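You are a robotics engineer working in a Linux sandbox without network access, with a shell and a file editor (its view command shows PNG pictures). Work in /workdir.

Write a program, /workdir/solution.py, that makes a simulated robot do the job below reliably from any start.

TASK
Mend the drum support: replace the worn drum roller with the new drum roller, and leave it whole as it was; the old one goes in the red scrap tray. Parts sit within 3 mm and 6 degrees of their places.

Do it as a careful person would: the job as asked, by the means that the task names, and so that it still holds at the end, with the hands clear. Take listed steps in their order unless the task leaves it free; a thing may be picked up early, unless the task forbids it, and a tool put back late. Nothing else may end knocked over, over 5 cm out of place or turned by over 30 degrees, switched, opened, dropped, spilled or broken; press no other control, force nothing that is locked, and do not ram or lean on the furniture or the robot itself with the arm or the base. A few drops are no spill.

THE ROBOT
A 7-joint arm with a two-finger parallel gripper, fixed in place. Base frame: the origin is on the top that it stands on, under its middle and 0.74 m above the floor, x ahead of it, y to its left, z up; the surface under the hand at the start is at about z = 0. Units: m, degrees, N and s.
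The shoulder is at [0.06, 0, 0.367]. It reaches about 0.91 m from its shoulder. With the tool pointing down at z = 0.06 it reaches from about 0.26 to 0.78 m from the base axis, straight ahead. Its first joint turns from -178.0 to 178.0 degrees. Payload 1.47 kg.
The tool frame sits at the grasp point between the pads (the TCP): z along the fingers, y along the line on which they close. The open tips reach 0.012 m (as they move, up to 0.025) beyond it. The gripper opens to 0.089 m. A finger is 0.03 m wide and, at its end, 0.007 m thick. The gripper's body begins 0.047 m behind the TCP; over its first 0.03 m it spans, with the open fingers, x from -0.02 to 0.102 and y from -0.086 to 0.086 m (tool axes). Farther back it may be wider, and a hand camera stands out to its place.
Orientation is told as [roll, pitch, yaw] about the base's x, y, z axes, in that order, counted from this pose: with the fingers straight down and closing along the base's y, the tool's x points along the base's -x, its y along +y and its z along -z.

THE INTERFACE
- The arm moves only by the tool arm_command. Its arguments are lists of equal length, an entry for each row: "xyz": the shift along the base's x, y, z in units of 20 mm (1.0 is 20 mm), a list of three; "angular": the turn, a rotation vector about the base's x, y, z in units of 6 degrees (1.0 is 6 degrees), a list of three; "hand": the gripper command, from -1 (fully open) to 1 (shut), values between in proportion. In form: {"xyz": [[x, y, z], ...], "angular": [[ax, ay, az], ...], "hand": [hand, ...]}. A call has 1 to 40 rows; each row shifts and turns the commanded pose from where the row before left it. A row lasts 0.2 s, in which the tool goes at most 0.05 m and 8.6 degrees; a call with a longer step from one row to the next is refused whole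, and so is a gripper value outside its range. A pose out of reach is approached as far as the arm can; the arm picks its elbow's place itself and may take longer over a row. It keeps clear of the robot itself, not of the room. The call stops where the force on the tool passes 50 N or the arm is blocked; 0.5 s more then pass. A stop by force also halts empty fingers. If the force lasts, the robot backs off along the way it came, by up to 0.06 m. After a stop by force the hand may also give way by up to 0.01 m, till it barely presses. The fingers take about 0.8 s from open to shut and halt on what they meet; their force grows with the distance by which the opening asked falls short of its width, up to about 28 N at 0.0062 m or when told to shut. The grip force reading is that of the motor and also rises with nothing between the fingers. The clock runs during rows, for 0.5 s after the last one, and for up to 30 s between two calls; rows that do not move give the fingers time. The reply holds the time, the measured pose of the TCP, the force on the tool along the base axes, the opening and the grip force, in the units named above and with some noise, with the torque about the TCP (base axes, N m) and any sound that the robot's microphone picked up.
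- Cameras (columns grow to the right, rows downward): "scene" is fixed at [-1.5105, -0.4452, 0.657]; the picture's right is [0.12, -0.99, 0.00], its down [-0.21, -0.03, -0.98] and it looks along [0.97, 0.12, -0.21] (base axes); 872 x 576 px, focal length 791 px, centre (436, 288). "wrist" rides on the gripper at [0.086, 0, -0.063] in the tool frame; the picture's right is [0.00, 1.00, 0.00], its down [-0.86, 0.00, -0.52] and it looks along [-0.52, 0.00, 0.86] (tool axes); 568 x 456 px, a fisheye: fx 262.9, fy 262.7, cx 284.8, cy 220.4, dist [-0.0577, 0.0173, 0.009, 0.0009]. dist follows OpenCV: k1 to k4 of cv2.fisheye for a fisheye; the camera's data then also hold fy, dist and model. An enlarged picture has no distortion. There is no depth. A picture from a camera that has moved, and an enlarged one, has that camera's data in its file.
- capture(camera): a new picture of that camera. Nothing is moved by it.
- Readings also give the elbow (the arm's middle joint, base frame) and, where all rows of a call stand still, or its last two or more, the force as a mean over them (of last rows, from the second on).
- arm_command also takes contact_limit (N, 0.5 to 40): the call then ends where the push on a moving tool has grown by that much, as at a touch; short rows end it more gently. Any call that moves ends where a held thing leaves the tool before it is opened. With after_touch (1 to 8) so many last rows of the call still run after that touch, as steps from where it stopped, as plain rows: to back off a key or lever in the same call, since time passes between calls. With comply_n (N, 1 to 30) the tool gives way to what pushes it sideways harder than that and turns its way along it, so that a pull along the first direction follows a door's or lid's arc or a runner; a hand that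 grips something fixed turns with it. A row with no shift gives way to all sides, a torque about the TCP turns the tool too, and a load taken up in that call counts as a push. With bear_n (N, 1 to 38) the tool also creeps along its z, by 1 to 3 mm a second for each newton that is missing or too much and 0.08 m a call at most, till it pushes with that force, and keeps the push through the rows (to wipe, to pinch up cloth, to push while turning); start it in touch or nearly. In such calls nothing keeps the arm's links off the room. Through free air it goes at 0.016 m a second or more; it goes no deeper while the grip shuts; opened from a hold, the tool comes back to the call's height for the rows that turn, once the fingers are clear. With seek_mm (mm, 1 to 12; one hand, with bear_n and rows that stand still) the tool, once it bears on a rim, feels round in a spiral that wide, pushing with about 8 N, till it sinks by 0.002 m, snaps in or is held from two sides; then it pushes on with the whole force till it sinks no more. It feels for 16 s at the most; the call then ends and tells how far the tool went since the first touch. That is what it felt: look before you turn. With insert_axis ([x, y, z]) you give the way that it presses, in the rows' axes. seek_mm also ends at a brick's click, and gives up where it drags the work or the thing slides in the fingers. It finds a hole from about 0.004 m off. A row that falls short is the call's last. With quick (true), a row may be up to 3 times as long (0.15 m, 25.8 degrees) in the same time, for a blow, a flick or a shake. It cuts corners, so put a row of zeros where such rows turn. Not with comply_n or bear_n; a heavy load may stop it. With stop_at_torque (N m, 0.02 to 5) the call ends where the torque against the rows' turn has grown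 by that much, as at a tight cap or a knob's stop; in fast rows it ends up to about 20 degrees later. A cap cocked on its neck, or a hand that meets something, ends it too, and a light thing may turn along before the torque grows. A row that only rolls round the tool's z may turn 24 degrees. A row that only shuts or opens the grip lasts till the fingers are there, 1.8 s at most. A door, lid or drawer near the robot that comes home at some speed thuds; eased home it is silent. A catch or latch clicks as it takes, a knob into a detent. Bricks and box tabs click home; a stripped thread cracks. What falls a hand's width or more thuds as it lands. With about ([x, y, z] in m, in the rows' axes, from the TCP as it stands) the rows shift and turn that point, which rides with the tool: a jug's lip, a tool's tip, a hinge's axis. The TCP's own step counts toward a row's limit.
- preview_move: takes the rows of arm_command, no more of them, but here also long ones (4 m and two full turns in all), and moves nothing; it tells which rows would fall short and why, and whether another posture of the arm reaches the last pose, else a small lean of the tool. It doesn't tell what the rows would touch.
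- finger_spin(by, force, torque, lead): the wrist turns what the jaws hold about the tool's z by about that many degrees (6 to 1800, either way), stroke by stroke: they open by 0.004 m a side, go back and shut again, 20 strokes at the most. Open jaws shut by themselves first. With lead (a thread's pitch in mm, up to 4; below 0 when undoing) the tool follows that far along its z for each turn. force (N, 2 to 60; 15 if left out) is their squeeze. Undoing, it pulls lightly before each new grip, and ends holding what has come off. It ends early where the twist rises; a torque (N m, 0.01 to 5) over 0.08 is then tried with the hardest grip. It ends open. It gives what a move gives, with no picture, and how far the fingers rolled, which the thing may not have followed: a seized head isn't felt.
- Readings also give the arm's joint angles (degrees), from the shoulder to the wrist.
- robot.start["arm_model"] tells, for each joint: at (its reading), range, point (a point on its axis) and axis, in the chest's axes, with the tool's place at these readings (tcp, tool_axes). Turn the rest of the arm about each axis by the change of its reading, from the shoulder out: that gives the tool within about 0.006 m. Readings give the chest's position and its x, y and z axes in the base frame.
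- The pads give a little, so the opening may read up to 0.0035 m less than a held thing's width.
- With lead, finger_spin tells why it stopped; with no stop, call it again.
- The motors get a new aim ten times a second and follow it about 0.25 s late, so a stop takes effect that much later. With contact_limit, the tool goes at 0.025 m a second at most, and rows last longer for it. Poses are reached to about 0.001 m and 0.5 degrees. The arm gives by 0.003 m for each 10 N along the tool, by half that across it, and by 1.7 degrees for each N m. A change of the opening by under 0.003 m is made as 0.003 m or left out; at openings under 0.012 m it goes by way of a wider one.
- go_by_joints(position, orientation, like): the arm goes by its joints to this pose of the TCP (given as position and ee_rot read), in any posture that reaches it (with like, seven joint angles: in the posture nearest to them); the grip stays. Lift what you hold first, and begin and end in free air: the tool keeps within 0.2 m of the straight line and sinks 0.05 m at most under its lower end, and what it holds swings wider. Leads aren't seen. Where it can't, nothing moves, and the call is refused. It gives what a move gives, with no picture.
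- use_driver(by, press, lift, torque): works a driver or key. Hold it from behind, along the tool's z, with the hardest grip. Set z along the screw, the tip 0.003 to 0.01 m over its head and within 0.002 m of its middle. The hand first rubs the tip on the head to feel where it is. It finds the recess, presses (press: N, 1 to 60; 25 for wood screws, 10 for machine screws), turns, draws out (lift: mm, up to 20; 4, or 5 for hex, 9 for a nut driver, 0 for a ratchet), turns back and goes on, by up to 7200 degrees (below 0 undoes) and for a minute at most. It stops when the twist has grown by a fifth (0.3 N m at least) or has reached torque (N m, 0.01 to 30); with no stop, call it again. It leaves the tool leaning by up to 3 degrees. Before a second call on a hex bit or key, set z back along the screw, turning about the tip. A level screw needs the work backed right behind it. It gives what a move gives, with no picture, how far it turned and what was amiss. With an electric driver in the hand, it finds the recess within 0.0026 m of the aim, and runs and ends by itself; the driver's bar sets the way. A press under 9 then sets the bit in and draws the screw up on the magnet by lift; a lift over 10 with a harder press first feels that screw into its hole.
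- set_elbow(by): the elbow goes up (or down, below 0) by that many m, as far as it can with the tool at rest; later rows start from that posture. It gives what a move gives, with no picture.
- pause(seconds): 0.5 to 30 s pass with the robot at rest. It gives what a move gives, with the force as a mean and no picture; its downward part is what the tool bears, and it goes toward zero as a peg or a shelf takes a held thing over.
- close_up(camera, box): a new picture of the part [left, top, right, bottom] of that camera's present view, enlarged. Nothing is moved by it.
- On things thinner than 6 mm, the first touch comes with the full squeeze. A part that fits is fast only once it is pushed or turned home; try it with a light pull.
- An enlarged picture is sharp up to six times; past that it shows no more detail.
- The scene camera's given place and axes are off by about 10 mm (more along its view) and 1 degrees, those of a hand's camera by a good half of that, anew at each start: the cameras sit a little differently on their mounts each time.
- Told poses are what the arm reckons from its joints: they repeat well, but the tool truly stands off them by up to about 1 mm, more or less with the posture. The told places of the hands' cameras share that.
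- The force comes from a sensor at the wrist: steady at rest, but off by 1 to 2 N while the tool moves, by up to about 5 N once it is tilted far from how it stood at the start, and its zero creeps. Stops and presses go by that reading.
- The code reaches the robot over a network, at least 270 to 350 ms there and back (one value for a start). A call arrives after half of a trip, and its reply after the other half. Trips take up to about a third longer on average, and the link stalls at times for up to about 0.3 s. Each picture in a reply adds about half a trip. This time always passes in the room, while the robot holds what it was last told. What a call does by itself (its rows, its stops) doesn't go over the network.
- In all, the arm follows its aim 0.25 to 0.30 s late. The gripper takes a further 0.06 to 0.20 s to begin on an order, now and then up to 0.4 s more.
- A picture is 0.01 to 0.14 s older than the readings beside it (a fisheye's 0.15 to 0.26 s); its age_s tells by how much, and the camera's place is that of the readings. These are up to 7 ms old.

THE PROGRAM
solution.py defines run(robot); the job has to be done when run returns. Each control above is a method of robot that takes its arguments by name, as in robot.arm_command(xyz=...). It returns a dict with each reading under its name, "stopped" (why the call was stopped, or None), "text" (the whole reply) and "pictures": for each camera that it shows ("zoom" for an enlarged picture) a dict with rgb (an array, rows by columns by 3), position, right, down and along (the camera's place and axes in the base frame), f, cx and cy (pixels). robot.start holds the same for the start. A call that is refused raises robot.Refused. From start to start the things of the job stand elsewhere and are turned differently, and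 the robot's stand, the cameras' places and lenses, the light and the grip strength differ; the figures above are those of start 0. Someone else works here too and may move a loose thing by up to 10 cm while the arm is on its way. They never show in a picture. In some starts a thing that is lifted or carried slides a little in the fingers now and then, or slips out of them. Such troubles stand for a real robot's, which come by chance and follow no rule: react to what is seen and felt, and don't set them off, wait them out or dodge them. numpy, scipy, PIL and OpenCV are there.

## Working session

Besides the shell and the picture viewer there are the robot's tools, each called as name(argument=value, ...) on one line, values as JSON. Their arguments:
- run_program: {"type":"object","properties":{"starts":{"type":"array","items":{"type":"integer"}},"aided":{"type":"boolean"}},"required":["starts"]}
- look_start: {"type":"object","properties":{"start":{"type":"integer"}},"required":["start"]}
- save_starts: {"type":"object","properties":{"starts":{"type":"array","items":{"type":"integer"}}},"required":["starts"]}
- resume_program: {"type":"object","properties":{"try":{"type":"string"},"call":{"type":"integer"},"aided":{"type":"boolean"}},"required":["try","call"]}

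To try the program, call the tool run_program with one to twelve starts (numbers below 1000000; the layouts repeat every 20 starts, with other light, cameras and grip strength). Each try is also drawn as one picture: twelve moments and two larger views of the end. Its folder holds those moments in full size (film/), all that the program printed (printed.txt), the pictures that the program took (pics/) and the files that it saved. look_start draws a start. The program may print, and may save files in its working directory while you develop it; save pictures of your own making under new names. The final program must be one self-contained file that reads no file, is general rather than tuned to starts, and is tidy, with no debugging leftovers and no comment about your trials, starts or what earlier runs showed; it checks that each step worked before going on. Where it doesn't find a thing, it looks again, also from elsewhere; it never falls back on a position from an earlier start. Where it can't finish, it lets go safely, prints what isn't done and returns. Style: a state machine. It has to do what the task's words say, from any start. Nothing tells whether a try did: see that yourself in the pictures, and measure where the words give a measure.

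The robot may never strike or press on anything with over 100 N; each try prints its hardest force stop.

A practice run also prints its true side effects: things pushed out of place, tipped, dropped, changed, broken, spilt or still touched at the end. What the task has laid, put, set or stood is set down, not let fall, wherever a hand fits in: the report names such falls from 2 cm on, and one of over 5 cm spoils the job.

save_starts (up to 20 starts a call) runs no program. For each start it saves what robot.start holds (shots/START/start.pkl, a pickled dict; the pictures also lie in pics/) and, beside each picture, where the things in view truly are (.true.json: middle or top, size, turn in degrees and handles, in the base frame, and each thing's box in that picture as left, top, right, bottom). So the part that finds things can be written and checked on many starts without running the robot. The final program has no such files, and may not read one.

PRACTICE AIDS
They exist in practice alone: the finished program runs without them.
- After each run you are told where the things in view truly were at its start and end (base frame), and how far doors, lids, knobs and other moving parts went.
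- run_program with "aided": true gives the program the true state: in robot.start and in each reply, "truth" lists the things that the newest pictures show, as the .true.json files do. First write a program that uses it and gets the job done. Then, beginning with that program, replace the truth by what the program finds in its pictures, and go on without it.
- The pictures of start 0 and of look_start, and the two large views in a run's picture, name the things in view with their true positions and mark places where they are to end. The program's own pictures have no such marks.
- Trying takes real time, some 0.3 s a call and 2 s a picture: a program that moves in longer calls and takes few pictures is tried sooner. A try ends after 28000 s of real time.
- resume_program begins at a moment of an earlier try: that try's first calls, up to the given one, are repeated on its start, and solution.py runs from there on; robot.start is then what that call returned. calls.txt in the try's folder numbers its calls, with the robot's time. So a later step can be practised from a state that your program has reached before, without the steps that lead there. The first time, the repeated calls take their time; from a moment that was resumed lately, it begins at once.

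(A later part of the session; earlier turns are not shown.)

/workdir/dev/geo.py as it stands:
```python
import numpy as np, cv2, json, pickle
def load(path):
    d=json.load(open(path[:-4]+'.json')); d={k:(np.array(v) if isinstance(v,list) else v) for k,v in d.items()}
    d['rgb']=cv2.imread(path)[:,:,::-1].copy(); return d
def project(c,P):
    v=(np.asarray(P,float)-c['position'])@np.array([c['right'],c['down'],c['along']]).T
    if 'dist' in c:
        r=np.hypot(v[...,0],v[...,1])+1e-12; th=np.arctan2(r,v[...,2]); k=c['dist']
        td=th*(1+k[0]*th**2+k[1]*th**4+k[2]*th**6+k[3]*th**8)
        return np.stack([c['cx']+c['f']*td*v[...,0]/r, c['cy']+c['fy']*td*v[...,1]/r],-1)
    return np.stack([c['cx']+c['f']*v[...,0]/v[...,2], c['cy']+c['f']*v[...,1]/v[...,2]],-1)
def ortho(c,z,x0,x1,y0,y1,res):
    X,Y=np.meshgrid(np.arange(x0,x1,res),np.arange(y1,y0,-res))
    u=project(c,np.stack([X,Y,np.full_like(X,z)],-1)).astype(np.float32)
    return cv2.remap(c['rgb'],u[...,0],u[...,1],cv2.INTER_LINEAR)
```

run_program(starts=[1,2,3,4,5,6,7,9,11,13], aided=true)

```text
start 1: the program ran to its end; ended at 83 s after 53 calls; force stops 0; side effects: none; picture: runs/007_start1/film.png
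truly, at the start (base frame, m): support bracket middle [0.22, -0.383, 0.037], turned 128.0 degrees; new drum roller middle [0.492, -0.616, 0.016], turned 135.0 degrees; idler pulley middle [0.174, -0.324, 0.028], turned 128.0 degrees; keeper bar middle [0.22, -0.383, 0.057], turned 128.0 degrees; axle cap middle [0.266, -0.443, 0.073], turned 128.0 degrees; axle cap middle [0.174, -0.324, 0.073], turned 128.0 degrees; worn drum roller middle [0.266, -0.443, 0.028], turned 128.0 degrees; red scrap tray top [0.065, -0.205, 0.004], turned 131.0 degrees; scrap tray middle [0.065, -0.205, 0.015], turned 131.0 degrees; drum support leaflet middle [0.032, -0.617, 0.133], turned 139.0 degrees
truly, at the end (base frame, m): support bracket middle [0.22, -0.383, 0.037], turned 128.0 degrees; new drum roller middle [0.492, -0.616, 0.016], turned 135.0 degrees; idler pulley middle [0.174, -0.324, 0.028], turned 128.0 degrees; keeper bar middle [0.22, -0.383, 0.057], turned 128.0 degrees; axle cap middle [0.266, -0.443, 0.073], turned 128.0 degrees; axle cap middle [0.174, -0.324, 0.073], turned 128.0 degrees; worn drum roller middle [0.266, -0.443, 0.028], turned 128.0 degrees; red scrap tray top [0.065, -0.205, 0.004], turned 131.0 degrees; drum support leaflet middle [0.032, -0.617, 0.133], turned 139.0 degrees; scrap tray middle [0.065, -0.205, 0.015], turned 131.0 degrees; spares tray middle [0.414, -0.623, 0.007], turned 135.0 degrees
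gbj 5.6 [0.22, -0.3833, 0.3299] [0.1, -0.1, 127.5] F [-0.1, 0.0, 0.1] M [0.0, -0.02, 0.0] gap 0.0888 0.0 [-61.9, -10.3, -5.1, 127.5, -1.2, 62.8, -13.8]  []
view 7.8 [0.2199, -0.3832, 0.2698] [0.1, -0.1, 127.9] F [-0.1, 0.0, 0.0] M [0.01, -0.01, 0.0] gap 0.0888 0.1 [-61.4, -6.2, -5.8, 133.7, -1.0, 52.5, -14.4]  ['mean force: [0.12, -0.27, -0.26]']
view 11.5 [0.2201, -0.3835, 0.2003] [-0.2, 0.0, -162.2] F [0.0, 0.1, -0.1] M [0.0, 0.0, 0.0] gap 0.0888 0.0 [-58.2, 1.5, -9.2, 138.3, 0.4, 40.4, -85.4]  ['mean force: [-0.01, 0.01, -0.09]']
view 16.9 [0.2201, -0.3831, 0.1995] [0.1, -0.2, 57.6] F [0.1, -0.1, 0.0] M [0.01, 0.01, 0.0] gap 0.0888 0.1 [-53.6, 1.5, -13.7, 138.4, 0.7, 40.3, 54.5]  ['mean force: [-0.02, 0.0, -0.11]']
view 20.7 [0.2198, -0.383, 0.1702] [0.0, -0.1, 127.5] F [-0.1, 0.0, 0.0] M [0.0, -0.01, 0.0] gap 0.0888 0.1 [-55.2, 5.5, -12.0, 139.7, 2.0, 35.0, -16.4]  ['mean force: [0.0, 0.0, -0.05]']
PULL grip 27.8 [(-2.8, np.float64(0.3)), (-5.5, np.float64(0.3)), (-8.9, np.float64(0.3)), (0.4, np.float64(5.1))] True
PUSH [(4.2, np.float64(1.0)), (6.5, np.float64(1.0)), (8.6, np.float64(0.9)), (13.1, np.float64(0.8)), (15.2, np.float64(0.7)), (18.7, np.float64(0.0))] True
PULL grip 27.8 [(-3.1, np.float64(0.1)), (-6.8, np.float64(0.1)), (-10.2, np.float64(0.1)), (-0.1, np.float64(4.6))] True
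PUSH [(5.9, np.float64(1.0)), (9.2, np.float64(1.0)), (12.2, np.float64(0.9)), (18.1, np.float64(0.8)), (19.2, np.float64(-0.1))] True
[{'name': 'support bracket', 'centre': [0.22, -0.383, 0.037], 'size': [0.25, 0.1, 0.074], 'yaw': 128.0, 'tilt': 0, 'foot_top_z': [0.0, 0.074]}]

start 2: the program ran to its end; ended at 90 s after 59 calls; force stops 0; side effects: none; picture: runs/007_start2/film.png
truly, at the start (base frame, m): support bracket middle [0.466, -0.167, 0.037], turned 176.0 degrees; new drum roller middle [0.837, -0.181, 0.016], turned -175.0 degrees; idler pulley middle [0.391, -0.162, 0.028], turned 176.0 degrees; keeper bar middle [0.466, -0.167, 0.057], turned 176.0 degrees; axle cap middle [0.541, -0.172, 0.073], turned 176.0 degrees; axle cap middle [0.391, -0.162, 0.073], turned 176.0 degrees; worn drum roller middle [0.541, -0.172, 0.028], turned 176.0 degrees; red scrap tray top [0.194, -0.212, 0.004], turned 172.0 degrees
truly, at the end (base frame, m): support bracket middle [0.466, -0.167, 0.037], turned 176.0 degrees; new drum roller middle [0.837, -0.181, 0.016], turned -175.0 degrees; idler pulley middle [0.391, -0.162, 0.028], turned 176.0 degrees; keeper bar middle [0.465, -0.167, 0.057], turned 176.0 degrees; axle cap middle [0.541, -0.172, 0.073], turned 176.0 degrees; axle cap middle [0.391, -0.162, 0.073], turned 176.0 degrees; worn drum roller middle [0.541, -0.172, 0.028], turned 176.0 degrees; red scrap tray top [0.194, -0.212, 0.004], turned 172.0 degrees; scrap tray middle [0.194, -0.212, 0.015], turned 172.0 degrees; drum support leaflet middle [0.52, -0.513, 0.133], turned -176.0 degrees; spares tray middle [0.792, -0.245, 0.007], turned -175.0 degrees
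gbj 7.3 [0.4664, -0.1678, 0.3293] [-0.1, -0.1, 176.1] F [0.0, -0.1, 0.0] M [0.0, 0.01, 0.0] gap 0.0888 0.1 [-19.1, -5.6, -3.2, 122.8, -0.3, 62.9, -18.3]  []
view 9.4 [0.4658, -0.1669, 0.27] [0.0, -0.1, 176.2] F [-0.1, -0.1, 0.4] M [0.01, -0.01, 0.01] gap 0.0888 0.0 [-18.9, -1.8, -3.4, 128.9, -0.1, 53.0, -18.5]  ['mean force: [0.29, -0.03, -0.22]']
view 12.9 [0.4662, -0.1667, 0.1994] [-0.1, 0.1, -113.8] F [0.0, 0.1, 0.0] M [-0.01, -0.01, 0.01] gap 0.0888 0.0 [-19.6, 5.5, -2.8, 133.5, 0.6, 41.2, -89.0]  ['mean force: [0.06, 0.01, -0.03]']
view 18.2 [0.4657, -0.167, 0.1997] [-0.2, 0.1, 106.1] F [0.0, 0.1, -0.1] M [-0.01, -0.01, 0.0] gap 0.0888 0.1 [-11.8, 5.3, -10.6, 133.8, 1.5, 40.8, 50.4]  ['mean force: [-0.03, -0.09, -0.02]']
view 21.7 [0.4657, -0.1668, 0.1701] [0.0, -0.1, 176.2] F [0.0, 0.1, 0.0] M [-0.01, -0.01, 0.01] gap 0.0888 0.1 [-16.8, 9.2, -5.5, 134.7, 1.4, 36.2, -19.5]  ['mean force: [0.01, -0.07, 0.1]']
PULL grip 28.2 [(-2.5, np.float64(-0.1)), (-5.7, np.float64(0.0)), (-8.6, np.float64(0.0)), (-12.1, np.float64(0.3)), (-13.0, np.float64(1.8)), (-1.5, np.float64(8.6))] True
PUSH [(3.4, np.float64(1.3)), (6.8, np.float64(1.2)), (8.8, np.float64(1.2)), (13.2, np.float64(1.1)), (14.5, np.float64(1.1)), (18.8, np.float64(1.0)), (21.0, np.float64(1.0)), (22.9, np.float64(0.4)), (23.4, np.float64(-0.8))] True
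PULL grip 28.3 [(-3.0, np.float64(-0.6)), (-6.3, np.float64(-0.5)), (-11.9, np.float64(-0.5)), (-0.1, np.float64(4.5))] True
PUSH [(2.8, np.float64(0.5)), (8.4, np.float64(0.4)), (11.1, np.float64(0.4)), (16.4, np.float64(0.3)), (18.9, np.float64(0.2)), (21.4, np.float64(-0.6))] True
[{'name': 'support bracket', 'centre': [0.466, -0.167, 0.037], 'size': [0.25, 0.1, 0.074], 'yaw': 176.0, 'tilt': 0, 'foot_top_z': [0.0, 0.074]}]

start 3: the program ran to its end; ended at 96 s after 61 calls; force stops 0; side effects: none; picture: runs/007_start3/film.png
truly, at the start (base frame, m): support bracket middle [0.447, 0.16, 0.037], turned -153.0 degrees; new drum roller middle [0.684, 0.421, 0.016], turned -134.0 degrees; idler pulley middle [0.38, 0.126, 0.028], turned -153.0 degrees; keeper bar middle [0.447, 0.16, 0.057], turned -153.0 degrees; axle cap middle [0.513, 0.194, 0.073], turned -153.0 degrees; axle cap middle [0.38, 0.126, 0.073], turned -153.0 degrees; worn drum roller middle [0.513, 0.194, 0.028], turned -153.0 degrees; red scrap tray top [0.283, -0.009, 0.004], turned -141.0 degrees; drum support leaflet middle [0.701, -0.006, 0.133], turned -133.0 degrees; scrap tray middle [0.283, -0.009, 0.015], turned -141.0 degrees
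truly, at the end (base frame, m): support bracket middle [0.447, 0.159, 0.037], turned -153.0 degrees; new drum roller middle [0.684, 0.421, 0.016], turned -134.0 degrees; idler pulley middle [0.38, 0.125, 0.028], turned -153.0 degrees; keeper bar middle [0.447, 0.159, 0.057], turned -153.0 degrees; axle cap middle [0.514, 0.193, 0.074], turned -152.0 degrees; axle cap middle [0.38, 0.125, 0.073], turned -153.0 degrees; worn drum roller middle [0.514, 0.193, 0.028], turned -153.0 degrees; red scrap tray top [0.283, -0.009, 0.004], turned -141.0 degrees; drum support leaflet middle [0.701, -0.006, 0.133], turned -133.0 degrees; scrap tray middle [0.283, -0.009, 0.015], turned -141.0 degrees; spares tray middle [0.692, 0.343, 0.007], turned -134.0 degrees
gbj 8.7 [0.4473, 0.1605, 0.3302] [0.0, 0.0, -152.9] F [-0.4, -0.2, 0.2] M [0.02, -0.06, 0.0] gap 0.0887 0.1 [21.7, -9.5, 0.8, 126.7, 0.2, 62.8, -4.7]  []
view 10.7 [0.4471, 0.1594, 0.2705] [0.0, 0.0, -152.9] F [0.2, -0.6, 0.3] M [0.09, 0.03, 0.0] gap 0.0887 0.0 [21.5, -5.6, 0.9, 133.0, 0.1, 52.7, -4.8]  ['mean force: [0.28, -0.27, -0.1]']
view 14.2 [0.4472, 0.1597, 0.2001] [-0.2, -0.1, -82.7] F [-0.5, 0.1, 0.2] M [-0.01, -0.07, 0.0] gap 0.0887 0.0 [22.3, 2.0, 0.2, 137.6, 0.0, 40.5, -74.8]  ['mean force: [-0.27, -0.08, -0.01]']
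view 19.4 [0.4473, 0.1599, 0.2003] [-0.1, -0.2, 137.2] F [0.0, -0.1, 0.2] M [0.01, 0.01, 0.0] gap 0.0887 0.0 [23.7, 1.9, -1.3, 137.8, 0.4, 40.3, 64.8]  ['mean force: [-0.12, -0.08, 0.23]']
view 23.7 [0.4463, 0.1599, 0.1703] [-0.1, 0.0, -153.0] F [-0.1, -0.3, 0.0] M [0.05, -0.01, 0.0] gap 0.0887 0.0 [20.5, 5.8, 2.0, 139.2, -0.3, 34.9, -4.3]  ['mean force: [-0.39, -0.22, 0.23]']
PULL grip 28.0 [(-1.2, np.float64(0.1)), (-4.1, np.float64(0.1)), (-6.2, np.float64(0.1)), (-10.6, np.float64(0.1)), (-11.8, np.float64(0.8)), (-11.8, np.float64(1.4)), (-12.0, np.float64(2.8)), (-12.5, np.float64(3.2)), (1.9, np.float64(10.5))] True
PUSH [(0.2, np.float64(8.4)), (0.0, np.float64(7.2)), (-0.1, np.float64(5.9)), (0.0, np.float64(4.0)), (-0.1, np.float64(2.8)), (2.5, np.float64(1.8)), (4.8, np.float64(1.7)), (6.0, np.float64(1.4)), (11.6, np.float64(1.2)), (13.0, np.float64(1.2))] False
PULL grip 28.1 [(-3.0, np.float64(-0.1)), (-6.1, np.float64(-0.1)), (-0.1, np.float64(4.3))] True
PUSH [(5.6, np.float64(1.1)), (8.4, np.float64(1.0)), (11.3, np.float64(1.0)), (16.4, np.float64(0.8)), (17.2, np.float64(0.0))] True
[{'name': 'support bracket', 'centre': [0.447, 0.159, 0.037], 'size': [0.25, 0.1, 0.074], 'yaw': -153.0, 'tilt': 0, 'foot_top_z': [0.0, 0.074]}]

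start 4: the program ran to its end; ended at 101 s after 63 calls; force stops 0; side effects: none; picture: runs/007_start4/film.png
truly, at the start (base frame, m): support bracket middle [0.457, 0.272, 0.037], turned -135.0 degrees; new drum roller middle [0.684, 0.484, 0.016], turned -137.0 degrees; idler pulley middle [0.404, 0.22, 0.028], turned -135.0 degrees; keeper bar middle [0.457, 0.272, 0.057], turned -135.0 degrees; axle cap middle [0.511, 0.325, 0.073], turned -135.0 degrees; axle cap middle [0.404, 0.22, 0.073], turned -135.0 degrees; worn drum roller middle [0.511, 0.325, 0.028], turned -135.0 degrees; red scrap tray top [0.253, 0.023, 0.004], turned -116.0 degrees
truly, at the end (base frame, m): support bracket middle [0.456, 0.273, 0.037], turned -135.0 degrees; new drum roller middle [0.684, 0.484, 0.016], turned -137.0 degrees; idler pulley middle [0.403, 0.22, 0.028], turned -135.0 degrees; keeper bar middle [0.455, 0.273, 0.057], turned -135.0 degrees; axle cap middle [0.511, 0.329, 0.08], turned -134.0 degrees; axle cap middle [0.403, 0.22, 0.073], turned -135.0 degrees; worn drum roller middle [0.508, 0.326, 0.028], turned -135.0 degrees; red scrap tray top [0.253, 0.023, 0.004], turned -116.0 degrees; drum support leaflet middle [0.703, 0.068, 0.133], turned -134.0 degrees; spares tray middle [0.688, 0.406, 0.007], turned -137.0 degrees; scrap tray middle [0.253, 0.023, 0.015], turned -116.0 degrees
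gbj 9.3 [0.4575, 0.2726, 0.3294] [-0.1, 0.0, -135.6] F [-0.2, -0.1, 0.1] M [0.02, -0.03, 0.0] gap 0.0888 0.0 [33.4, 2.4, 1.0, 113.8, 0.1, 63.9, -10.0]  []
view 11.5 [0.4569, 0.2726, 0.27] [-0.1, 0.0, -135.5] F [-0.2, 0.1, 0.0] M [-0.01, -0.03, 0.0] gap 0.0888 0.0 [33.2, 5.8, 1.3, 119.8, -0.1, 54.4, -9.9]  ['mean force: [0.01, 0.12, -0.22]']
view 15.1 [0.4571, 0.2729, 0.1996] [0.0, 0.1, -65.5] F [-0.1, 0.1, 0.0] M [0.0, -0.02, 0.01] gap 0.0888 0.1 [27.3, 12.5, 7.3, 124.2, -2.2, 43.4, -78.5]  ['mean force: [-0.01, 0.02, 0.04]']
view 20.5 [0.4574, 0.2726, 0.1994] [0.1, 0.0, 154.4] F [0.0, 0.0, 0.0] M [0.01, 0.0, 0.0] gap 0.0888 0.1 [40.4, 12.6, -6.1, 124.0, 1.9, 43.6, 58.7]  ['mean force: [-0.05, 0.06, 0.07]']
view 24.1 [0.457, 0.273, 0.1703] [0.3, -0.1, -135.7] F [0.0, 0.0, 0.0] M [0.0, 0.0, 0.0] gap 0.0888 0.0 [34.6, 15.8, 0.0, 125.2, -0.4, 39.0, -9.4]  ['mean force: [-0.02, 0.02, -0.01]']
PULL grip 22.3 [(-2.3, np.float64(0.2)), (-4.2, np.float64(0.2)), (-6.5, np.float64(0.3)), (-8.4, np.float64(0.3)), (-10.8, np.float64(0.2)), (-11.2, np.float64(0.9)), (-11.4, np.float64(1.2)), (-11.6, np.float64(2.1)), (-12.1, np.float64(3.2)), (-12.4, np.float64(3.3)), (-0.1, np.float64(13.4))] True
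PUSH [(2.5, np.float64(11.8)), (5.6, np.float64(11.8)), (7.2, np.float64(11.7)), (10.1, np.float64(11.7)), (11.4, np.float64(11.6)), (12.9, np.float64(11.1)), (11.9, np.float64(9.8)), (8.5, np.float64(5.8)), (10.6, np.float64(5.8)), (14.7, np.float64(5.7))] False
PULL grip 22.2 [(-2.7, np.float64(-0.2)), (-5.9, np.float64(-0.2)), (-9.1, np.float64(-0.2)), (-0.2, np.float64(5.3))] True
PUSH [(5.1, np.float64(0.9)), (7.8, np.float64(0.8)), (10.1, np.float64(0.7)), (13.1, np.float64(-0.3))] True
[{'name': 'support bracket', 'centre': [0.456, 0.273, 0.037], 'size': [0.25, 0.1, 0.074], 'yaw': -135.0, 'tilt': 0, 'foot_top_z': [0.0, 0.074]}]

start 5: the program ran to its end; ended at 83 s after 52 calls; force stops 0; side effects: none; picture: runs/007_start5/film.png
truly, at the start (base frame, m): support bracket middle [0.368, 0.223, 0.037], turned 12.0 degrees; new drum roller middle [0.007, 0.243, 0.016], turned -5.0 degrees; idler pulley middle [0.441, 0.238, 0.028], turned 12.0 degrees; keeper bar middle [0.368, 0.223, 0.057], turned 12.0 degrees; axle cap middle [0.295, 0.208, 0.073], turned 12.0 degrees; axle cap middle [0.441, 0.238, 0.073], turned 12.0 degrees; worn drum roller middle [0.295, 0.208, 0.028], turned 12.0 degrees; red scrap tray top [0.656, 0.27, 0.004], turned 27.0 degrees; scrap tray middle [0.656, 0.27, 0.015], turned 27.0 degrees
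truly, at the end (base frame, m): support bracket middle [0.368, 0.223, 0.037], turned 12.0 degrees; new drum roller middle [0.007, 0.243, 0.016], turned -5.0 degrees; idler pulley middle [0.441, 0.238, 0.028], turned 12.0 degrees; keeper bar middle [0.368, 0.223, 0.057], turned 12.0 degrees; axle cap middle [0.295, 0.207, 0.073], turned 12.0 degrees; axle cap middle [0.441, 0.238, 0.073], turned 12.0 degrees; worn drum roller middle [0.295, 0.207, 0.028], turned 12.0 degrees; red scrap tray top [0.656, 0.27, 0.004], turned 27.0 degrees; drum support leaflet middle [0.347, 0.554, 0.133], turned -3.0 degrees; scrap tray middle [0.656, 0.27, 0.015], turned 27.0 degrees; spares tray middle [0.063, 0.297, 0.007], turned -5.0 degrees
gbj 6.8 [0.3677, 0.2232, 0.3304] [-0.1, 0.0, -168.6] F [-0.4, -0.1, -0.1] M [0.02, -0.05, -0.01] gap 0.0889 0.1 [32.8, -17.3, 2.8, 134.0, 1.1, 63.2, 23.6]  []
view 9.0 [0.3683, 0.223, 0.2702] [-0.1, 0.0, -168.5] F [-0.1, 0.0, 0.1] M [0.01, -0.01, 0.0] gap 0.0889 0.0 [32.6, -13.0, 3.2, 140.5, 1.0, 52.4, 23.5]  ['mean force: [0.22, 0.25, -0.34]']
view 12.7 [0.368, 0.223, 0.1998] [-0.1, -0.1, -98.3] F [-0.2, 0.0, 0.0] M [0.0, -0.02, 0.0] gap 0.0889 0.0 [37.5, -4.6, -1.6, 145.5, -0.1, 39.3, -45.7]  ['mean force: [-0.01, 0.17, -0.08]']
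view 18.1 [0.3682, 0.2225, 0.1996] [0.0, -0.2, 121.8] F [-0.2, 0.0, -0.2] M [0.02, -0.03, 0.0] gap 0.0889 0.1 [28.9, -4.8, 6.9, 145.7, 1.2, 39.1, 93.1]  ['mean force: [-0.18, -0.12, -0.12]']
view 21.7 [0.3679, 0.223, 0.1696] [0.2, -0.1, -168.5] F [0.0, 0.0, 0.0] M [0.01, 0.0, 0.0] gap 0.0889 0.1 [30.2, -0.2, 5.7, 146.8, -0.2, 33.5, 24.6]  ['mean force: [-0.07, -0.06, -0.16]']
PULL grip 28.1 [(-3.0, np.float64(0.4)), (-6.7, np.float64(0.4)), (-10.4, np.float64(0.4)), (0.0, np.float64(5.0))] True
PUSH [(5.9, np.float64(1.2)), (9.1, np.float64(1.1)), (12.3, np.float64(1.0)), (15.6, np.float64(0.2))] True
PULL grip 28.7 [(-2.9, np.float64(0.0)), (-6.2, np.float64(0.0)), (-9.2, np.float64(0.0)), (-0.2, np.float64(5.1))] True
PUSH [(4.2, np.float64(1.0)), (7.1, np.float64(0.9)), (9.3, np.float64(0.9)), (14.1, np.float64(0.8)), (15.5, np.float64(0.7)), (19.1, np.float64(-0.4))] True
[{'name': 'support bracket', 'centre': [0.368, 0.223, 0.037], 'size': [0.25, 0.1, 0.074], 'yaw': 12.0, 'tilt': 0, 'foot_top_z': [0.0, 0.074]}]

start 6: the program ran to its end; ended at 92 s after 58 calls; force stops 0; side effects: none; picture: runs/007_start6/film.png
truly, at the start (base frame, m): support bracket middle [0.468, -0.239, 0.037], turned 156.0 degrees; new drum roller middle [0.794, -0.243, 0.016], turned 180.0 degrees; idler pulley middle [0.399, -0.208, 0.028], turned 156.0 degrees; keeper bar middle [0.468, -0.239, 0.057], turned 156.0 degrees; axle cap middle [0.536, -0.269, 0.073], turned 156.0 degrees; axle cap middle [0.399, -0.208, 0.073], turned 156.0 degrees; worn drum roller middle [0.536, -0.269, 0.028], turned 156.0 degrees; red scrap tray top [0.178, -0.272, 0.004], turned 176.0 degrees; scrap tray middle [0.178, -0.272, 0.015], turned 176.0 degrees; drum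 support leaflet middle [0.495, -0.545, 0.133], turned 179.0 degrees
truly, at the end (base frame, m): support bracket middle [0.468, -0.239, 0.037], turned 156.0 degrees; new drum roller middle [0.794, -0.243, 0.016], turned 180.0 degrees; idler pulley middle [0.399, -0.209, 0.028], turned 156.0 degrees; keeper bar middle [0.468, -0.239, 0.057], turned 156.0 degrees; axle cap middle [0.537, -0.269, 0.074], turned 156.0 degrees; axle cap middle [0.399, -0.209, 0.073], turned 156.0 degrees; worn drum roller middle [0.536, -0.269, 0.028], turned 156.0 degrees; red scrap tray top [0.178, -0.272, 0.004], turned 176.0 degrees; drum support leaflet middle [0.495, -0.545, 0.133], turned 179.0 degrees; spares tray middle [0.743, -0.303, 0.007], turned 180.0 degrees; scrap tray middle [0.178, -0.272, 0.015], turned 176.0 degrees
gbj 6.8 [0.4677, -0.2386, 0.3298] [0.0, 0.0, 155.9] F [-0.2, -0.1, 0.4] M [0.0, -0.03, 0.0] gap 0.0889 0.0 [-47.8, 0.6, 17.6, 115.9, -0.2, 63.6, -6.1]  []
view 9.0 [0.4673, -0.2387, 0.2696] [0.0, 0.0, 155.8] F [0.2, 0.2, 0.2] M [-0.02, 0.03, 0.0] gap 0.0889 0.2 [-47.1, 4.3, 17.0, 121.9, -1.6, 54.0, -5.0]  ['mean force: [0.4, -0.06, -0.14]']
view 12.6 [0.4671, -0.2383, 0.1995] [-0.1, 0.2, -133.9] F [0.4, 0.2, 0.3] M [-0.02, 0.05, 0.0] gap 0.0889 0.1 [-49.7, 11.5, 19.6, 126.3, -5.2, 43.0, -72.7]  ['mean force: [0.22, 0.05, 0.18]']
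view 18.0 [0.4673, -0.2383, 0.1996] [0.0, -0.1, 86.0] F [-0.4, 0.3, 0.2] M [-0.05, -0.05, 0.01] gap 0.0889 0.1 [-37.2, 10.9, 6.9, 126.3, -1.8, 42.9, 65.0]  ['mean force: [-0.09, 0.14, 0.27]']
view 21.7 [0.4677, -0.2381, 0.1701] [-0.1, -0.1, 156.0] F [-0.3, 0.2, 0.5] M [-0.02, -0.04, 0.01] gap 0.0889 0.1 [-43.4, 14.7, 13.1, 127.3, -5.3, 38.5, -2.5]  ['mean force: [0.07, 0.1, 0.33]']
PULL grip 28.3 [(-2.2, np.float64(0.2)), (-5.2, np.float64(0.2)), (-8.2, np.float64(0.2)), (1.0, np.float64(5.5))] True
PUSH [(0.2, np.float64(8.8)), (0.3, np.float64(7.6)), (0.3, np.float64(5.5)), (0.2, np.float64(4.3)), (0.4, np.float64(2.9)), (0.4, np.float64(1.7)), (3.9, np.float64(1.4)), (6.5, np.float64(1.4)), (8.8, np.float64(1.3)), (12.8, np.float64(1.2))] False
PULL grip 27.8 [(-2.5, np.float64(-0.2)), (-5.7, np.float64(-0.2)), (-11.2, np.float64(-0.2)), (0.3, np.float64(5.1))] True
PUSH [(6.3, np.float64(0.8)), (8.7, np.float64(0.7)), (11.4, np.float64(0.7)), (16.5, np.float64(0.6)), (19.1, np.float64(0.5)), (21.9, np.float64(-0.6))] True
[{'name': 'support bracket', 'centre': [0.468, -0.239, 0.037], 'size': [0.25, 0.1, 0.074], 'yaw': 156.0, 'tilt': 0, 'foot_top_z': [0.0, 0.074]}]

start 7: the program ran to its end; ended at 92 s after 57 calls; force stops 0; side effects: none; picture: runs/007_start7/film.png
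truly, at the start (base frame, m): support bracket middle [0.4, 0.145, 0.037], turned -121.0 degrees; new drum roller middle [0.65, 0.395, 0.016], turned -134.0 degrees; idler pulley middle [0.361, 0.081, 0.028], turned -121.0 degrees; keeper bar middle [0.4, 0.145, 0.057], turned -121.0 degrees; axle spacer middle [0.438, 0.21, 0.046], turned -121.0 degrees; axle cap middle [0.438, 0.21, 0.073], turned -121.0 degrees; axle cap middle [0.361, 0.081, 0.073], turned -121.0 degrees; worn drum roller middle [0.438, 0.21, 0.028], turned -121.0 degrees; red scrap tray top [0.243, -0.043, 0.004], turned -121.0 degrees; drum support leaflet middle [0.671, -0.019, 0.133], turned -135.0 degrees; scrap tray middle [0.243, -0.043, 0.015], turned -121.0 degrees
truly, at the end (base frame, m): support bracket middle [0.4, 0.146, 0.037], turned -121.0 degrees; new drum roller middle [0.65, 0.395, 0.016], turned -134.0 degrees; idler pulley middle [0.361, 0.081, 0.028], turned -121.0 degrees; keeper bar middle [0.4, 0.146, 0.057], turned -121.0 degrees; axle spacer middle [0.438, 0.21, 0.046], turned -121.0 degrees; axle cap middle [0.438, 0.21, 0.073], turned -121.0 degrees; axle cap middle [0.361, 0.081, 0.073], turned -121.0 degrees; worn drum roller middle [0.438, 0.21, 0.028], turned -121.0 degrees; red scrap tray top [0.243, -0.043, 0.004], turned -121.0 degrees; drum support leaflet middle [0.671, -0.019, 0.133], turned -135.0 degrees; scrap tray middle [0.243, -0.043, 0.015], turned -121.0 degrees; spares tray middle [0.658, 0.317, 0.007], turned -134.0 degrees
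gbj 9.0 [0.3996, 0.1447, 0.3295] [0.1, -0.2, -121.0] F [-0.2, 0.2, 0.1] M [-0.04, -0.03, 0.0] gap 0.0887 0.0 [32.4, -19.5, -8.4, 135.9, -3.3, 63.5, -33.0]  []
view 12.0 [0.3995, 0.146, 0.2704] [0.1, -0.1, -121.0] F [0.1, 0.1, -0.2] M [-0.01, 0.01, 0.0] gap 0.0887 0.0 [32.1, -15.2, -8.6, 142.4, -3.0, 52.7, -33.3]  ['mean force: [0.15, 0.26, -0.2]']
view 15.7 [0.3997, 0.1454, 0.1998] [-0.1, -0.2, -50.9] F [0.1, 0.4, 0.0] M [-0.06, 0.03, 0.0] gap 0.0887 0.0 [38.7, -7.0, -15.7, 147.8, -3.3, 39.0, -103.4]  ['mean force: [0.04, 0.3, -0.17]']
view 21.1 [0.4002, 0.1457, 0.1998] [0.1, -0.2, 169.0] F [0.5, 0.1, 0.0] M [-0.02, 0.07, 0.0] gap 0.0887 0.1 [27.0, -6.6, -3.9, 147.5, -0.7, 39.2, 34.6]  ['mean force: [0.25, 0.21, 0.08]']
view 24.8 [0.3994, 0.1456, 0.1701] [0.0, -0.2, -120.9] F [0.4, -0.2, 0.1] M [0.03, 0.06, 0.0] gap 0.0887 0.1 [29.5, -2.0, -6.3, 148.9, -0.7, 33.2, -35.2]  ['mean force: [0.24, 0.11, -0.05]']
PULL grip 28.3 [(-3.0, np.float64(0.2)), (-6.1, np.float64(0.2)), (-9.0, np.float64(0.2)), (-0.1, np.float64(4.4))] True
PUSH [(5.0, np.float64(1.3)), (7.6, np.float64(1.2)), (10.0, np.float64(1.2)), (14.5, np.float64(1.1)), (17.4, np.float64(1.0)), (20.1, np.float64(0.1))] True
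PULL grip 28.0 [(-3.0, np.float64(-0.6)), (-6.6, np.float64(-0.6)), (-0.1, np.float64(3.6))] True
PUSH [(0.2, np.float64(8.2)), (0.2, np.float64(6.8)), (-0.2, np.float64(5.0)), (0.1, np.float64(3.7)), (-0.1, np.float64(2.2)), (1.4, np.float64(0.6)), (3.3, np.float64(0.5)), (9.7, np.float64(0.4)), (12.8, np.float64(0.3)), (16.9, np.float64(-0.6))] True
[{'name': 'support bracket', 'centre': [0.4, 0.146, 0.037], 'size': [0.25, 0.1, 0.074], 'yaw': -121.0, 'tilt': 0, 'foot_top_z': [0.0, 0.074]}]

start 9: the program ran to its end; ended at 95 s after 62 calls; force stops 0; side effects: none; picture: runs/007_start9/film.png
truly, at the start (base frame, m): support bracket middle [0.354, 0.224, 0.037], turned -3.0 degrees; new drum roller middle [0.014, 0.243, 0.016], turned 6.0 degrees; idler pulley middle [0.429, 0.221, 0.028], turned -3.0 degrees; keeper bar middle [0.354, 0.224, 0.057], turned -3.0 degrees; axle cap middle [0.279, 0.227, 0.073], turned -3.0 degrees; axle cap middle [0.429, 0.221, 0.073], turned -3.0 degrees; worn drum roller middle [0.279, 0.227, 0.028], turned -3.0 degrees; red scrap tray top [0.634, 0.251, 0.004], turned -7.0 degrees; scrap tray middle [0.634, 0.251, 0.015], turned -7.0 degrees
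truly, at the end (base frame, m): support bracket middle [0.354, 0.224, 0.037], turned -2.0 degrees; new drum roller middle [0.014, 0.243, 0.016], turned 6.0 degrees; idler pulley middle [0.429, 0.221, 0.028], turned -2.0 degrees; keeper bar middle [0.353, 0.224, 0.057], turned -2.0 degrees; axle cap middle [0.279, 0.227, 0.074], turned -2.0 degrees; axle cap middle [0.429, 0.221, 0.073], turned -2.0 degrees; worn drum roller middle [0.279, 0.227, 0.028], turned -2.0 degrees; red scrap tray top [0.634, 0.251, 0.004], turned -7.0 degrees; drum support leaflet middle [0.333, 0.554, 0.133], turned 0.0 degrees; scrap tray middle [0.634, 0.251, 0.015], turned -7.0 degrees; spares tray middle [0.057, 0.308, 0.007], turned 6.0 degrees
gbj 6.8 [0.3537, 0.2239, 0.3294] [0.1, 0.1, 177.6] F [-0.1, 0.7, 0.2] M [-0.1, 0.0, -0.01] gap 0.0887 0.1 [31.2, -19.4, 5.6, 136.0, 1.9, 63.3, 38.1]  []
view 8.9 [0.3533, 0.2243, 0.2701] [0.1, 0.1, 177.7] F [-0.2, 0.2, 0.5] M [-0.02, -0.01, 0.0] gap 0.0887 0.1 [31.0, -15.3, 6.3, 142.6, 1.9, 52.6, 38.2]  ['mean force: [-0.06, 0.32, -0.14]']
view 12.5 [0.3544, 0.2238, 0.1992] [-0.1, 0.0, -112.3] F [0.2, 0.2, 0.0] M [-0.03, 0.03, -0.01] gap 0.0887 0.0 [37.1, -6.6, 0.1, 147.7, 0.2, 38.9, -30.7]  ['mean force: [0.16, 0.16, -0.02]']
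view 17.9 [0.3539, 0.2241, 0.1996] [-0.1, 0.0, 107.7] F [-0.2, 0.2, 0.1] M [-0.03, -0.01, -0.01] gap 0.0887 0.0 [25.8, -6.9, 11.7, 147.8, 2.1, 38.8, 108.1]  ['mean force: [-0.23, 0.3, 0.11]']
view 21.5 [0.3536, 0.2241, 0.1703] [0.1, -0.1, 177.6] F [-0.2, 0.0, 0.1] M [-0.01, -0.03, 0.0] gap 0.0887 0.1 [28.6, -2.1, 8.8, 148.9, 0.6, 33.2, 39.3]  ['mean force: [-0.19, -0.02, 0.01]']
PULL grip 28.2 [(-3.2, np.float64(-0.1)), (-6.8, np.float64(-0.1)), (-12.8, np.float64(-0.1)), (0.0, np.float64(5.2))] True
PUSH [(0.1, np.float64(8.7)), (0.0, np.float64(7.0)), (-0.1, np.float64(5.6)), (0.0, np.float64(4.0)), (-0.2, np.float64(2.7)), (1.4, np.float64(1.2)), (6.2, np.float64(1.1)), (9.5, np.float64(1.0)), (12.9, np.float64(1.0)), (19.0, np.float64(0.9))] False
PULL grip 28.1 [(-3.2, np.float64(-0.2)), (-6.4, np.float64(-0.1)), (-9.5, np.float64(-0.1)), (-13.1, np.float64(0.7)), (-14.1, np.float64(1.4)), (-1.2, np.float64(8.9))] True
PUSH [(4.7, np.float64(1.5)), (6.8, np.float64(1.4)), (9.9, np.float64(1.4)), (14.2, np.float64(1.3)), (16.7, np.float64(1.3)), (21.6, np.float64(1.2)), (24.0, np.float64(0.9)), (26.0, np.float64(-0.4))] True
[{'name': 'support bracket', 'centre': [0.354, 0.224, 0.037], 'size': [0.25, 0.1, 0.074], 'yaw': -2.0, 'tilt': 0, 'foot_top_z': [0.0, 0.074]}]

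start 11: the program ran to its end; ended at 89 s after 53 calls; force stops 0; side effects: none; picture: runs/007_start11/film.png
truly, at the start (base frame, m): support bracket middle [0.508, -0.042, 0.037], turned 151.0 degrees; new drum roller middle [0.841, -0.036, 0.016], turned -178.0 degrees; idler pulley middle [0.443, -0.006, 0.028], turned 151.0 degrees; keeper bar middle [0.508, -0.042, 0.057], turned 151.0 degrees; axle spacer middle [0.443, -0.006, 0.046], turned 151.0 degrees; axle cap middle [0.574, -0.079, 0.073], turned 151.0 degrees; axle cap middle [0.443, -0.006, 0.073], turned 151.0 degrees; worn drum roller middle [0.574, -0.079, 0.028], turned 151.0 degrees; red scrap tray top [0.269, -0.051, 0.004], turned 178.0 degrees; drum support leaflet middle [0.539, -0.367, 0.133], turned -178.0 degrees; scrap tray middle [0.269, -0.051, 0.015], turned 178.0 degrees
truly, at the end (base frame, m): support bracket middle [0.509, -0.042, 0.037], turned 151.0 degrees; new drum roller middle [0.841, -0.036, 0.016], turned -178.0 degrees; idler pulley middle [0.443, -0.006, 0.028], turned 151.0 degrees; keeper bar middle [0.509, -0.042, 0.057], turned 151.0 degrees; axle cap middle [0.574, -0.079, 0.073], turned 151.0 degrees; axle cap middle [0.443, -0.006, 0.073], turned 151.0 degrees; worn drum roller middle [0.574, -0.079, 0.028], turned 151.0 degrees; red scrap tray top [0.269, -0.051, 0.004], turned 178.0 degrees; scrap tray middle [0.269, -0.051, 0.015], turned 178.0 degrees; drum support leaflet middle [0.539, -0.367, 0.133], turned -178.0 degrees; spares tray middle [0.793, -0.097, 0.007], turned -178.0 degrees
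gbj 9.4 [0.5085, -0.0423, 0.3296] [0.2, -0.1, 150.7] F [-0.1, 0.0, -0.1] M [0.0, -0.02, 0.0] gap 0.0889 0.0 [-10.2, -3.5, 4.8, 120.4, 0.2, 63.3, 23.7]  []
view 11.7 [0.5084, -0.0424, 0.2697] [0.2, -0.2, 150.7] F [-0.1, 0.1, 0.2] M [-0.01, -0.02, 0.0] gap 0.0889 0.0 [-10.1, 0.5, 4.7, 126.3, -0.2, 53.5, 24.0]  ['mean force: [0.29, 0.14, -0.18]']
view 15.5 [0.5081, -0.0425, 0.1998] [-0.2, -0.2, -139.2] F [0.0, 0.0, 0.1] M [0.0, 0.01, 0.01] gap 0.0889 0.0 [-11.7, 7.4, 6.4, 130.9, -1.2, 42.1, -45.3]  ['mean force: [0.07, 0.03, 0.03]']
view 21.0 [0.5088, -0.0423, 0.2002] [0.2, -0.1, 80.9] F [-0.1, 0.1, 0.1] M [-0.02, -0.01, 0.0] gap 0.0889 0.0 [-1.6, 7.4, -3.9, 130.8, 0.9, 42.0, 92.9]  ['mean force: [-0.09, 0.02, 0.08]']
view 24.7 [0.5089, -0.0423, 0.1696] [0.1, -0.2, 150.9] F [0.1, 0.1, 0.1] M [-0.02, 0.01, 0.0] gap 0.0889 0.1 [-7.3, 11.1, 1.9, 132.0, -0.6, 37.0, 24.2]  ['mean force: [0.02, 0.0, 0.06]']
PULL grip 25.7 [(-2.4, np.float64(-0.1)), (-5.5, np.float64(-0.1)), (-10.0, np.float64(-0.1)), (-0.3, np.float64(5.4))] True
PUSH [(2.8, np.float64(1.2)), (6.9, np.float64(1.1)), (9.4, np.float64(1.1)), (13.5, np.float64(1.0)), (15.7, np.float64(0.9)), (18.1, np.float64(-0.3))] True
PULL grip 26.3 [(-2.7, np.float64(-0.5)), (-6.1, np.float64(-0.5)), (-9.4, np.float64(-0.4)), (0.2, np.float64(4.5))] True
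PUSH [(4.4, np.float64(0.8)), (7.1, np.float64(0.7)), (10.9, np.float64(0.6)), (15.0, np.float64(0.6)), (16.6, np.float64(-0.4))] True
[{'name': 'support bracket', 'centre': [0.509, -0.042, 0.037], 'size': [0.25, 0.1, 0.074], 'yaw': 151.0, 'tilt': 0, 'foot_top_z': [0.0, 0.074]}]

start 13: the program ran to its end; ended at 101 s after 61 calls; force stops 0; side effects: none; picture: runs/007_start13/film.png
truly, at the start (base frame, m): support bracket middle [0.376, 0.233, 0.037], turned 6.0 degrees; new drum roller middle [0.01, 0.235, 0.016], turned 0.0 degrees; idler pulley middle [0.45, 0.241, 0.028], turned 6.0 degrees; keeper bar middle [0.376, 0.233, 0.057], turned 6.0 degrees; axle cap middle [0.301, 0.225, 0.073], turned 6.0 degrees; axle cap middle [0.45, 0.241, 0.073], turned 6.0 degrees; worn drum roller middle [0.301, 0.225, 0.028], turned 6.0 degrees; red scrap tray top [0.651, 0.264, 0.004], turned -5.0 degrees; drum support leaflet middle [0.29, 0.554, 0.133], turned -3.0 degrees
truly, at the end (base frame, m): support bracket middle [0.376, 0.233, 0.037], turned 6.0 degrees; new drum roller middle [0.01, 0.235, 0.016], turned 0.0 degrees; idler pulley middle [0.45, 0.241, 0.028], turned 6.0 degrees; keeper bar middle [0.376, 0.233, 0.057], turned 6.0 degrees; axle cap middle [0.301, 0.225, 0.073], turned 6.0 degrees; axle cap middle [0.45, 0.241, 0.074], turned 6.0 degrees; worn drum roller middle [0.301, 0.225, 0.028], turned 6.0 degrees; red scrap tray top [0.651, 0.264, 0.004], turned -5.0 degrees; drum support leaflet middle [0.29, 0.554, 0.133], turned -3.0 degrees; scrap tray middle [0.651, 0.264, 0.015], turned -5.0 degrees; spares tray middle [0.06, 0.295, 0.007], turned 0.0 degrees
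gbj 7.2 [0.3754, 0.2334, 0.3295] [0.1, -0.1, -173.7] F [-0.1, 0.4, 0.1] M [-0.05, -0.01, -0.01] gap 0.0888 0.0 [33.6, -14.6, 2.7, 131.8, 0.7, 63.0, 29.7]  []
view 9.7 [0.3757, 0.233, 0.2698] [0.2, -0.1, -173.7] F [0.0, 0.3, 0.2] M [-0.05, -0.01, 0.0] gap 0.0888 0.1 [33.3, -10.5, 3.2, 138.1, 0.6, 52.5, 29.7]  ['mean force: [0.28, 0.53, -0.26]']
view 13.4 [0.3753, 0.2333, 0.1994] [0.0, 0.3, -103.9] F [-0.1, 0.3, 0.1] M [-0.05, -0.02, -0.01] gap 0.0888 0.1 [36.7, -2.7, -0.3, 143.5, 0.2, 39.1, -39.9]  ['mean force: [0.05, 0.43, -0.07]']
view 19.0 [0.3755, 0.2331, 0.1994] [0.0, 0.0, 116.0] F [0.1, 0.4, 0.1] M [-0.07, 0.02, 0.0] gap 0.0888 0.1 [31.2, -2.6, 5.3, 143.2, 0.3, 39.4, 100.2]  ['mean force: [0.12, 0.27, 0.13]']
view 22.9 [0.3756, 0.2334, 0.1699] [0.2, 0.1, -174.1] F [-0.2, 0.1, 0.1] M [-0.02, -0.03, 0.0] gap 0.0888 0.1 [30.9, 1.8, 5.7, 144.4, -0.7, 33.8, 31.2]  ['mean force: [0.01, 0.24, 0.15]']
PULL grip 20.8 [(-2.8, np.float64(0.4)), (-6.2, np.float64(0.4)), (-9.6, np.float64(0.4)), (0.3, np.float64(4.7))] True
PUSH [(5.3, np.float64(1.4)), (7.7, np.float64(1.5)), (10.4, np.float64(1.4)), (14.0, np.float64(0.2))] True
PULL grip 20.7 [(-2.8, np.float64(0.1)), (-5.9, np.float64(0.1)), (-9.3, np.float64(0.1)), (-12.8, np.float64(0.5)), (-13.9, np.float64(1.0)), (-13.6, np.float64(1.8)), (-14.3, np.float64(3.3)), (-14.6, np.float64(4.2)), (0.3, np.float64(11.7))] True
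PUSH [(0.2, np.float64(9.2)), (0.6, np.float64(8.4)), (0.9, np.float64(6.5)), (0.8, np.float64(4.6)), (0.6, np.float64(3.7)), (1.4, np.float64(1.8)), (2.6, np.float64(1.7)), (7.4, np.float64(1.3)), (10.1, np.float64(1.3)), (12.6, np.float64(1.2))] False
[{'name': 'support bracket', 'centre': [0.376, 0.233, 0.037], 'size': [0.25, 0.1, 0.074], 'yaw': 6.0, 'tilt': 0, 'foot_top_z': [0.0, 0.074]}]
```

```bash
cd /workdir; ls runs/007_start1; cat >> dev/geo.py <<'EOF'
def loadlog(d):
    log=pickle.load(open(d+'/log.pkl','rb'))
    for n,kw,r in log:
        for p in r['pictures'].values(): p['rgb']=cv2.imdecode(p.pop('png'),1)
    return log
EOF
python3 - <<'EOF'
import sys; sys.path.insert(0,'/workdir/dev')
from geo import *
ims=[]
for s in (1,2,4,9,13):
    log=loadlog(f'/workdir/runs/007_start{s}')
    z=[r['pictures']['zoom'] for n,kw,r in log if 'zoom' in r['pictures']]
    print([round(p['f']) for p in z], [k for k in log[-1][2] if k not in('text','truth')])
    ims.append(np.hstack([cv2.resize(p['rgb'][:,:,::-1],(380,380),interpolation=cv2.INTER_AREA) for p in (z[0],z[1],z[4],z[5],z[6])]))
cv2.imwrite('/tmp/a.png',np.vstack(ims))
EOF
```

```text
calls.txt
film
film.png
log.pkl
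pics
printed.txt
solution.py
[704, 487, 487, 388, 1431, 1066, 901, 1431, 1068, 898] ['stopped', 'taken', 'pictures', 'tag']
[705, 488, 488, 388, 1431, 1066, 899, 1431, 1064, 895] ['stopped', 'taken', 'pictures', 'tag']
[705, 489, 488, 389, 1431, 1068, 897, 1431, 1062, 895] ['stopped', 'taken', 'pictures', 'tag']
[705, 488, 488, 389, 1431, 1064, 893, 1429, 1064, 896] ['stopped', 'taken', 'pictures', 'tag']
[708, 492, 490, 392, 1427, 1052, 886, 1425, 1050, 882] ['stopped', 'taken', 'pictures', 'tag']
```

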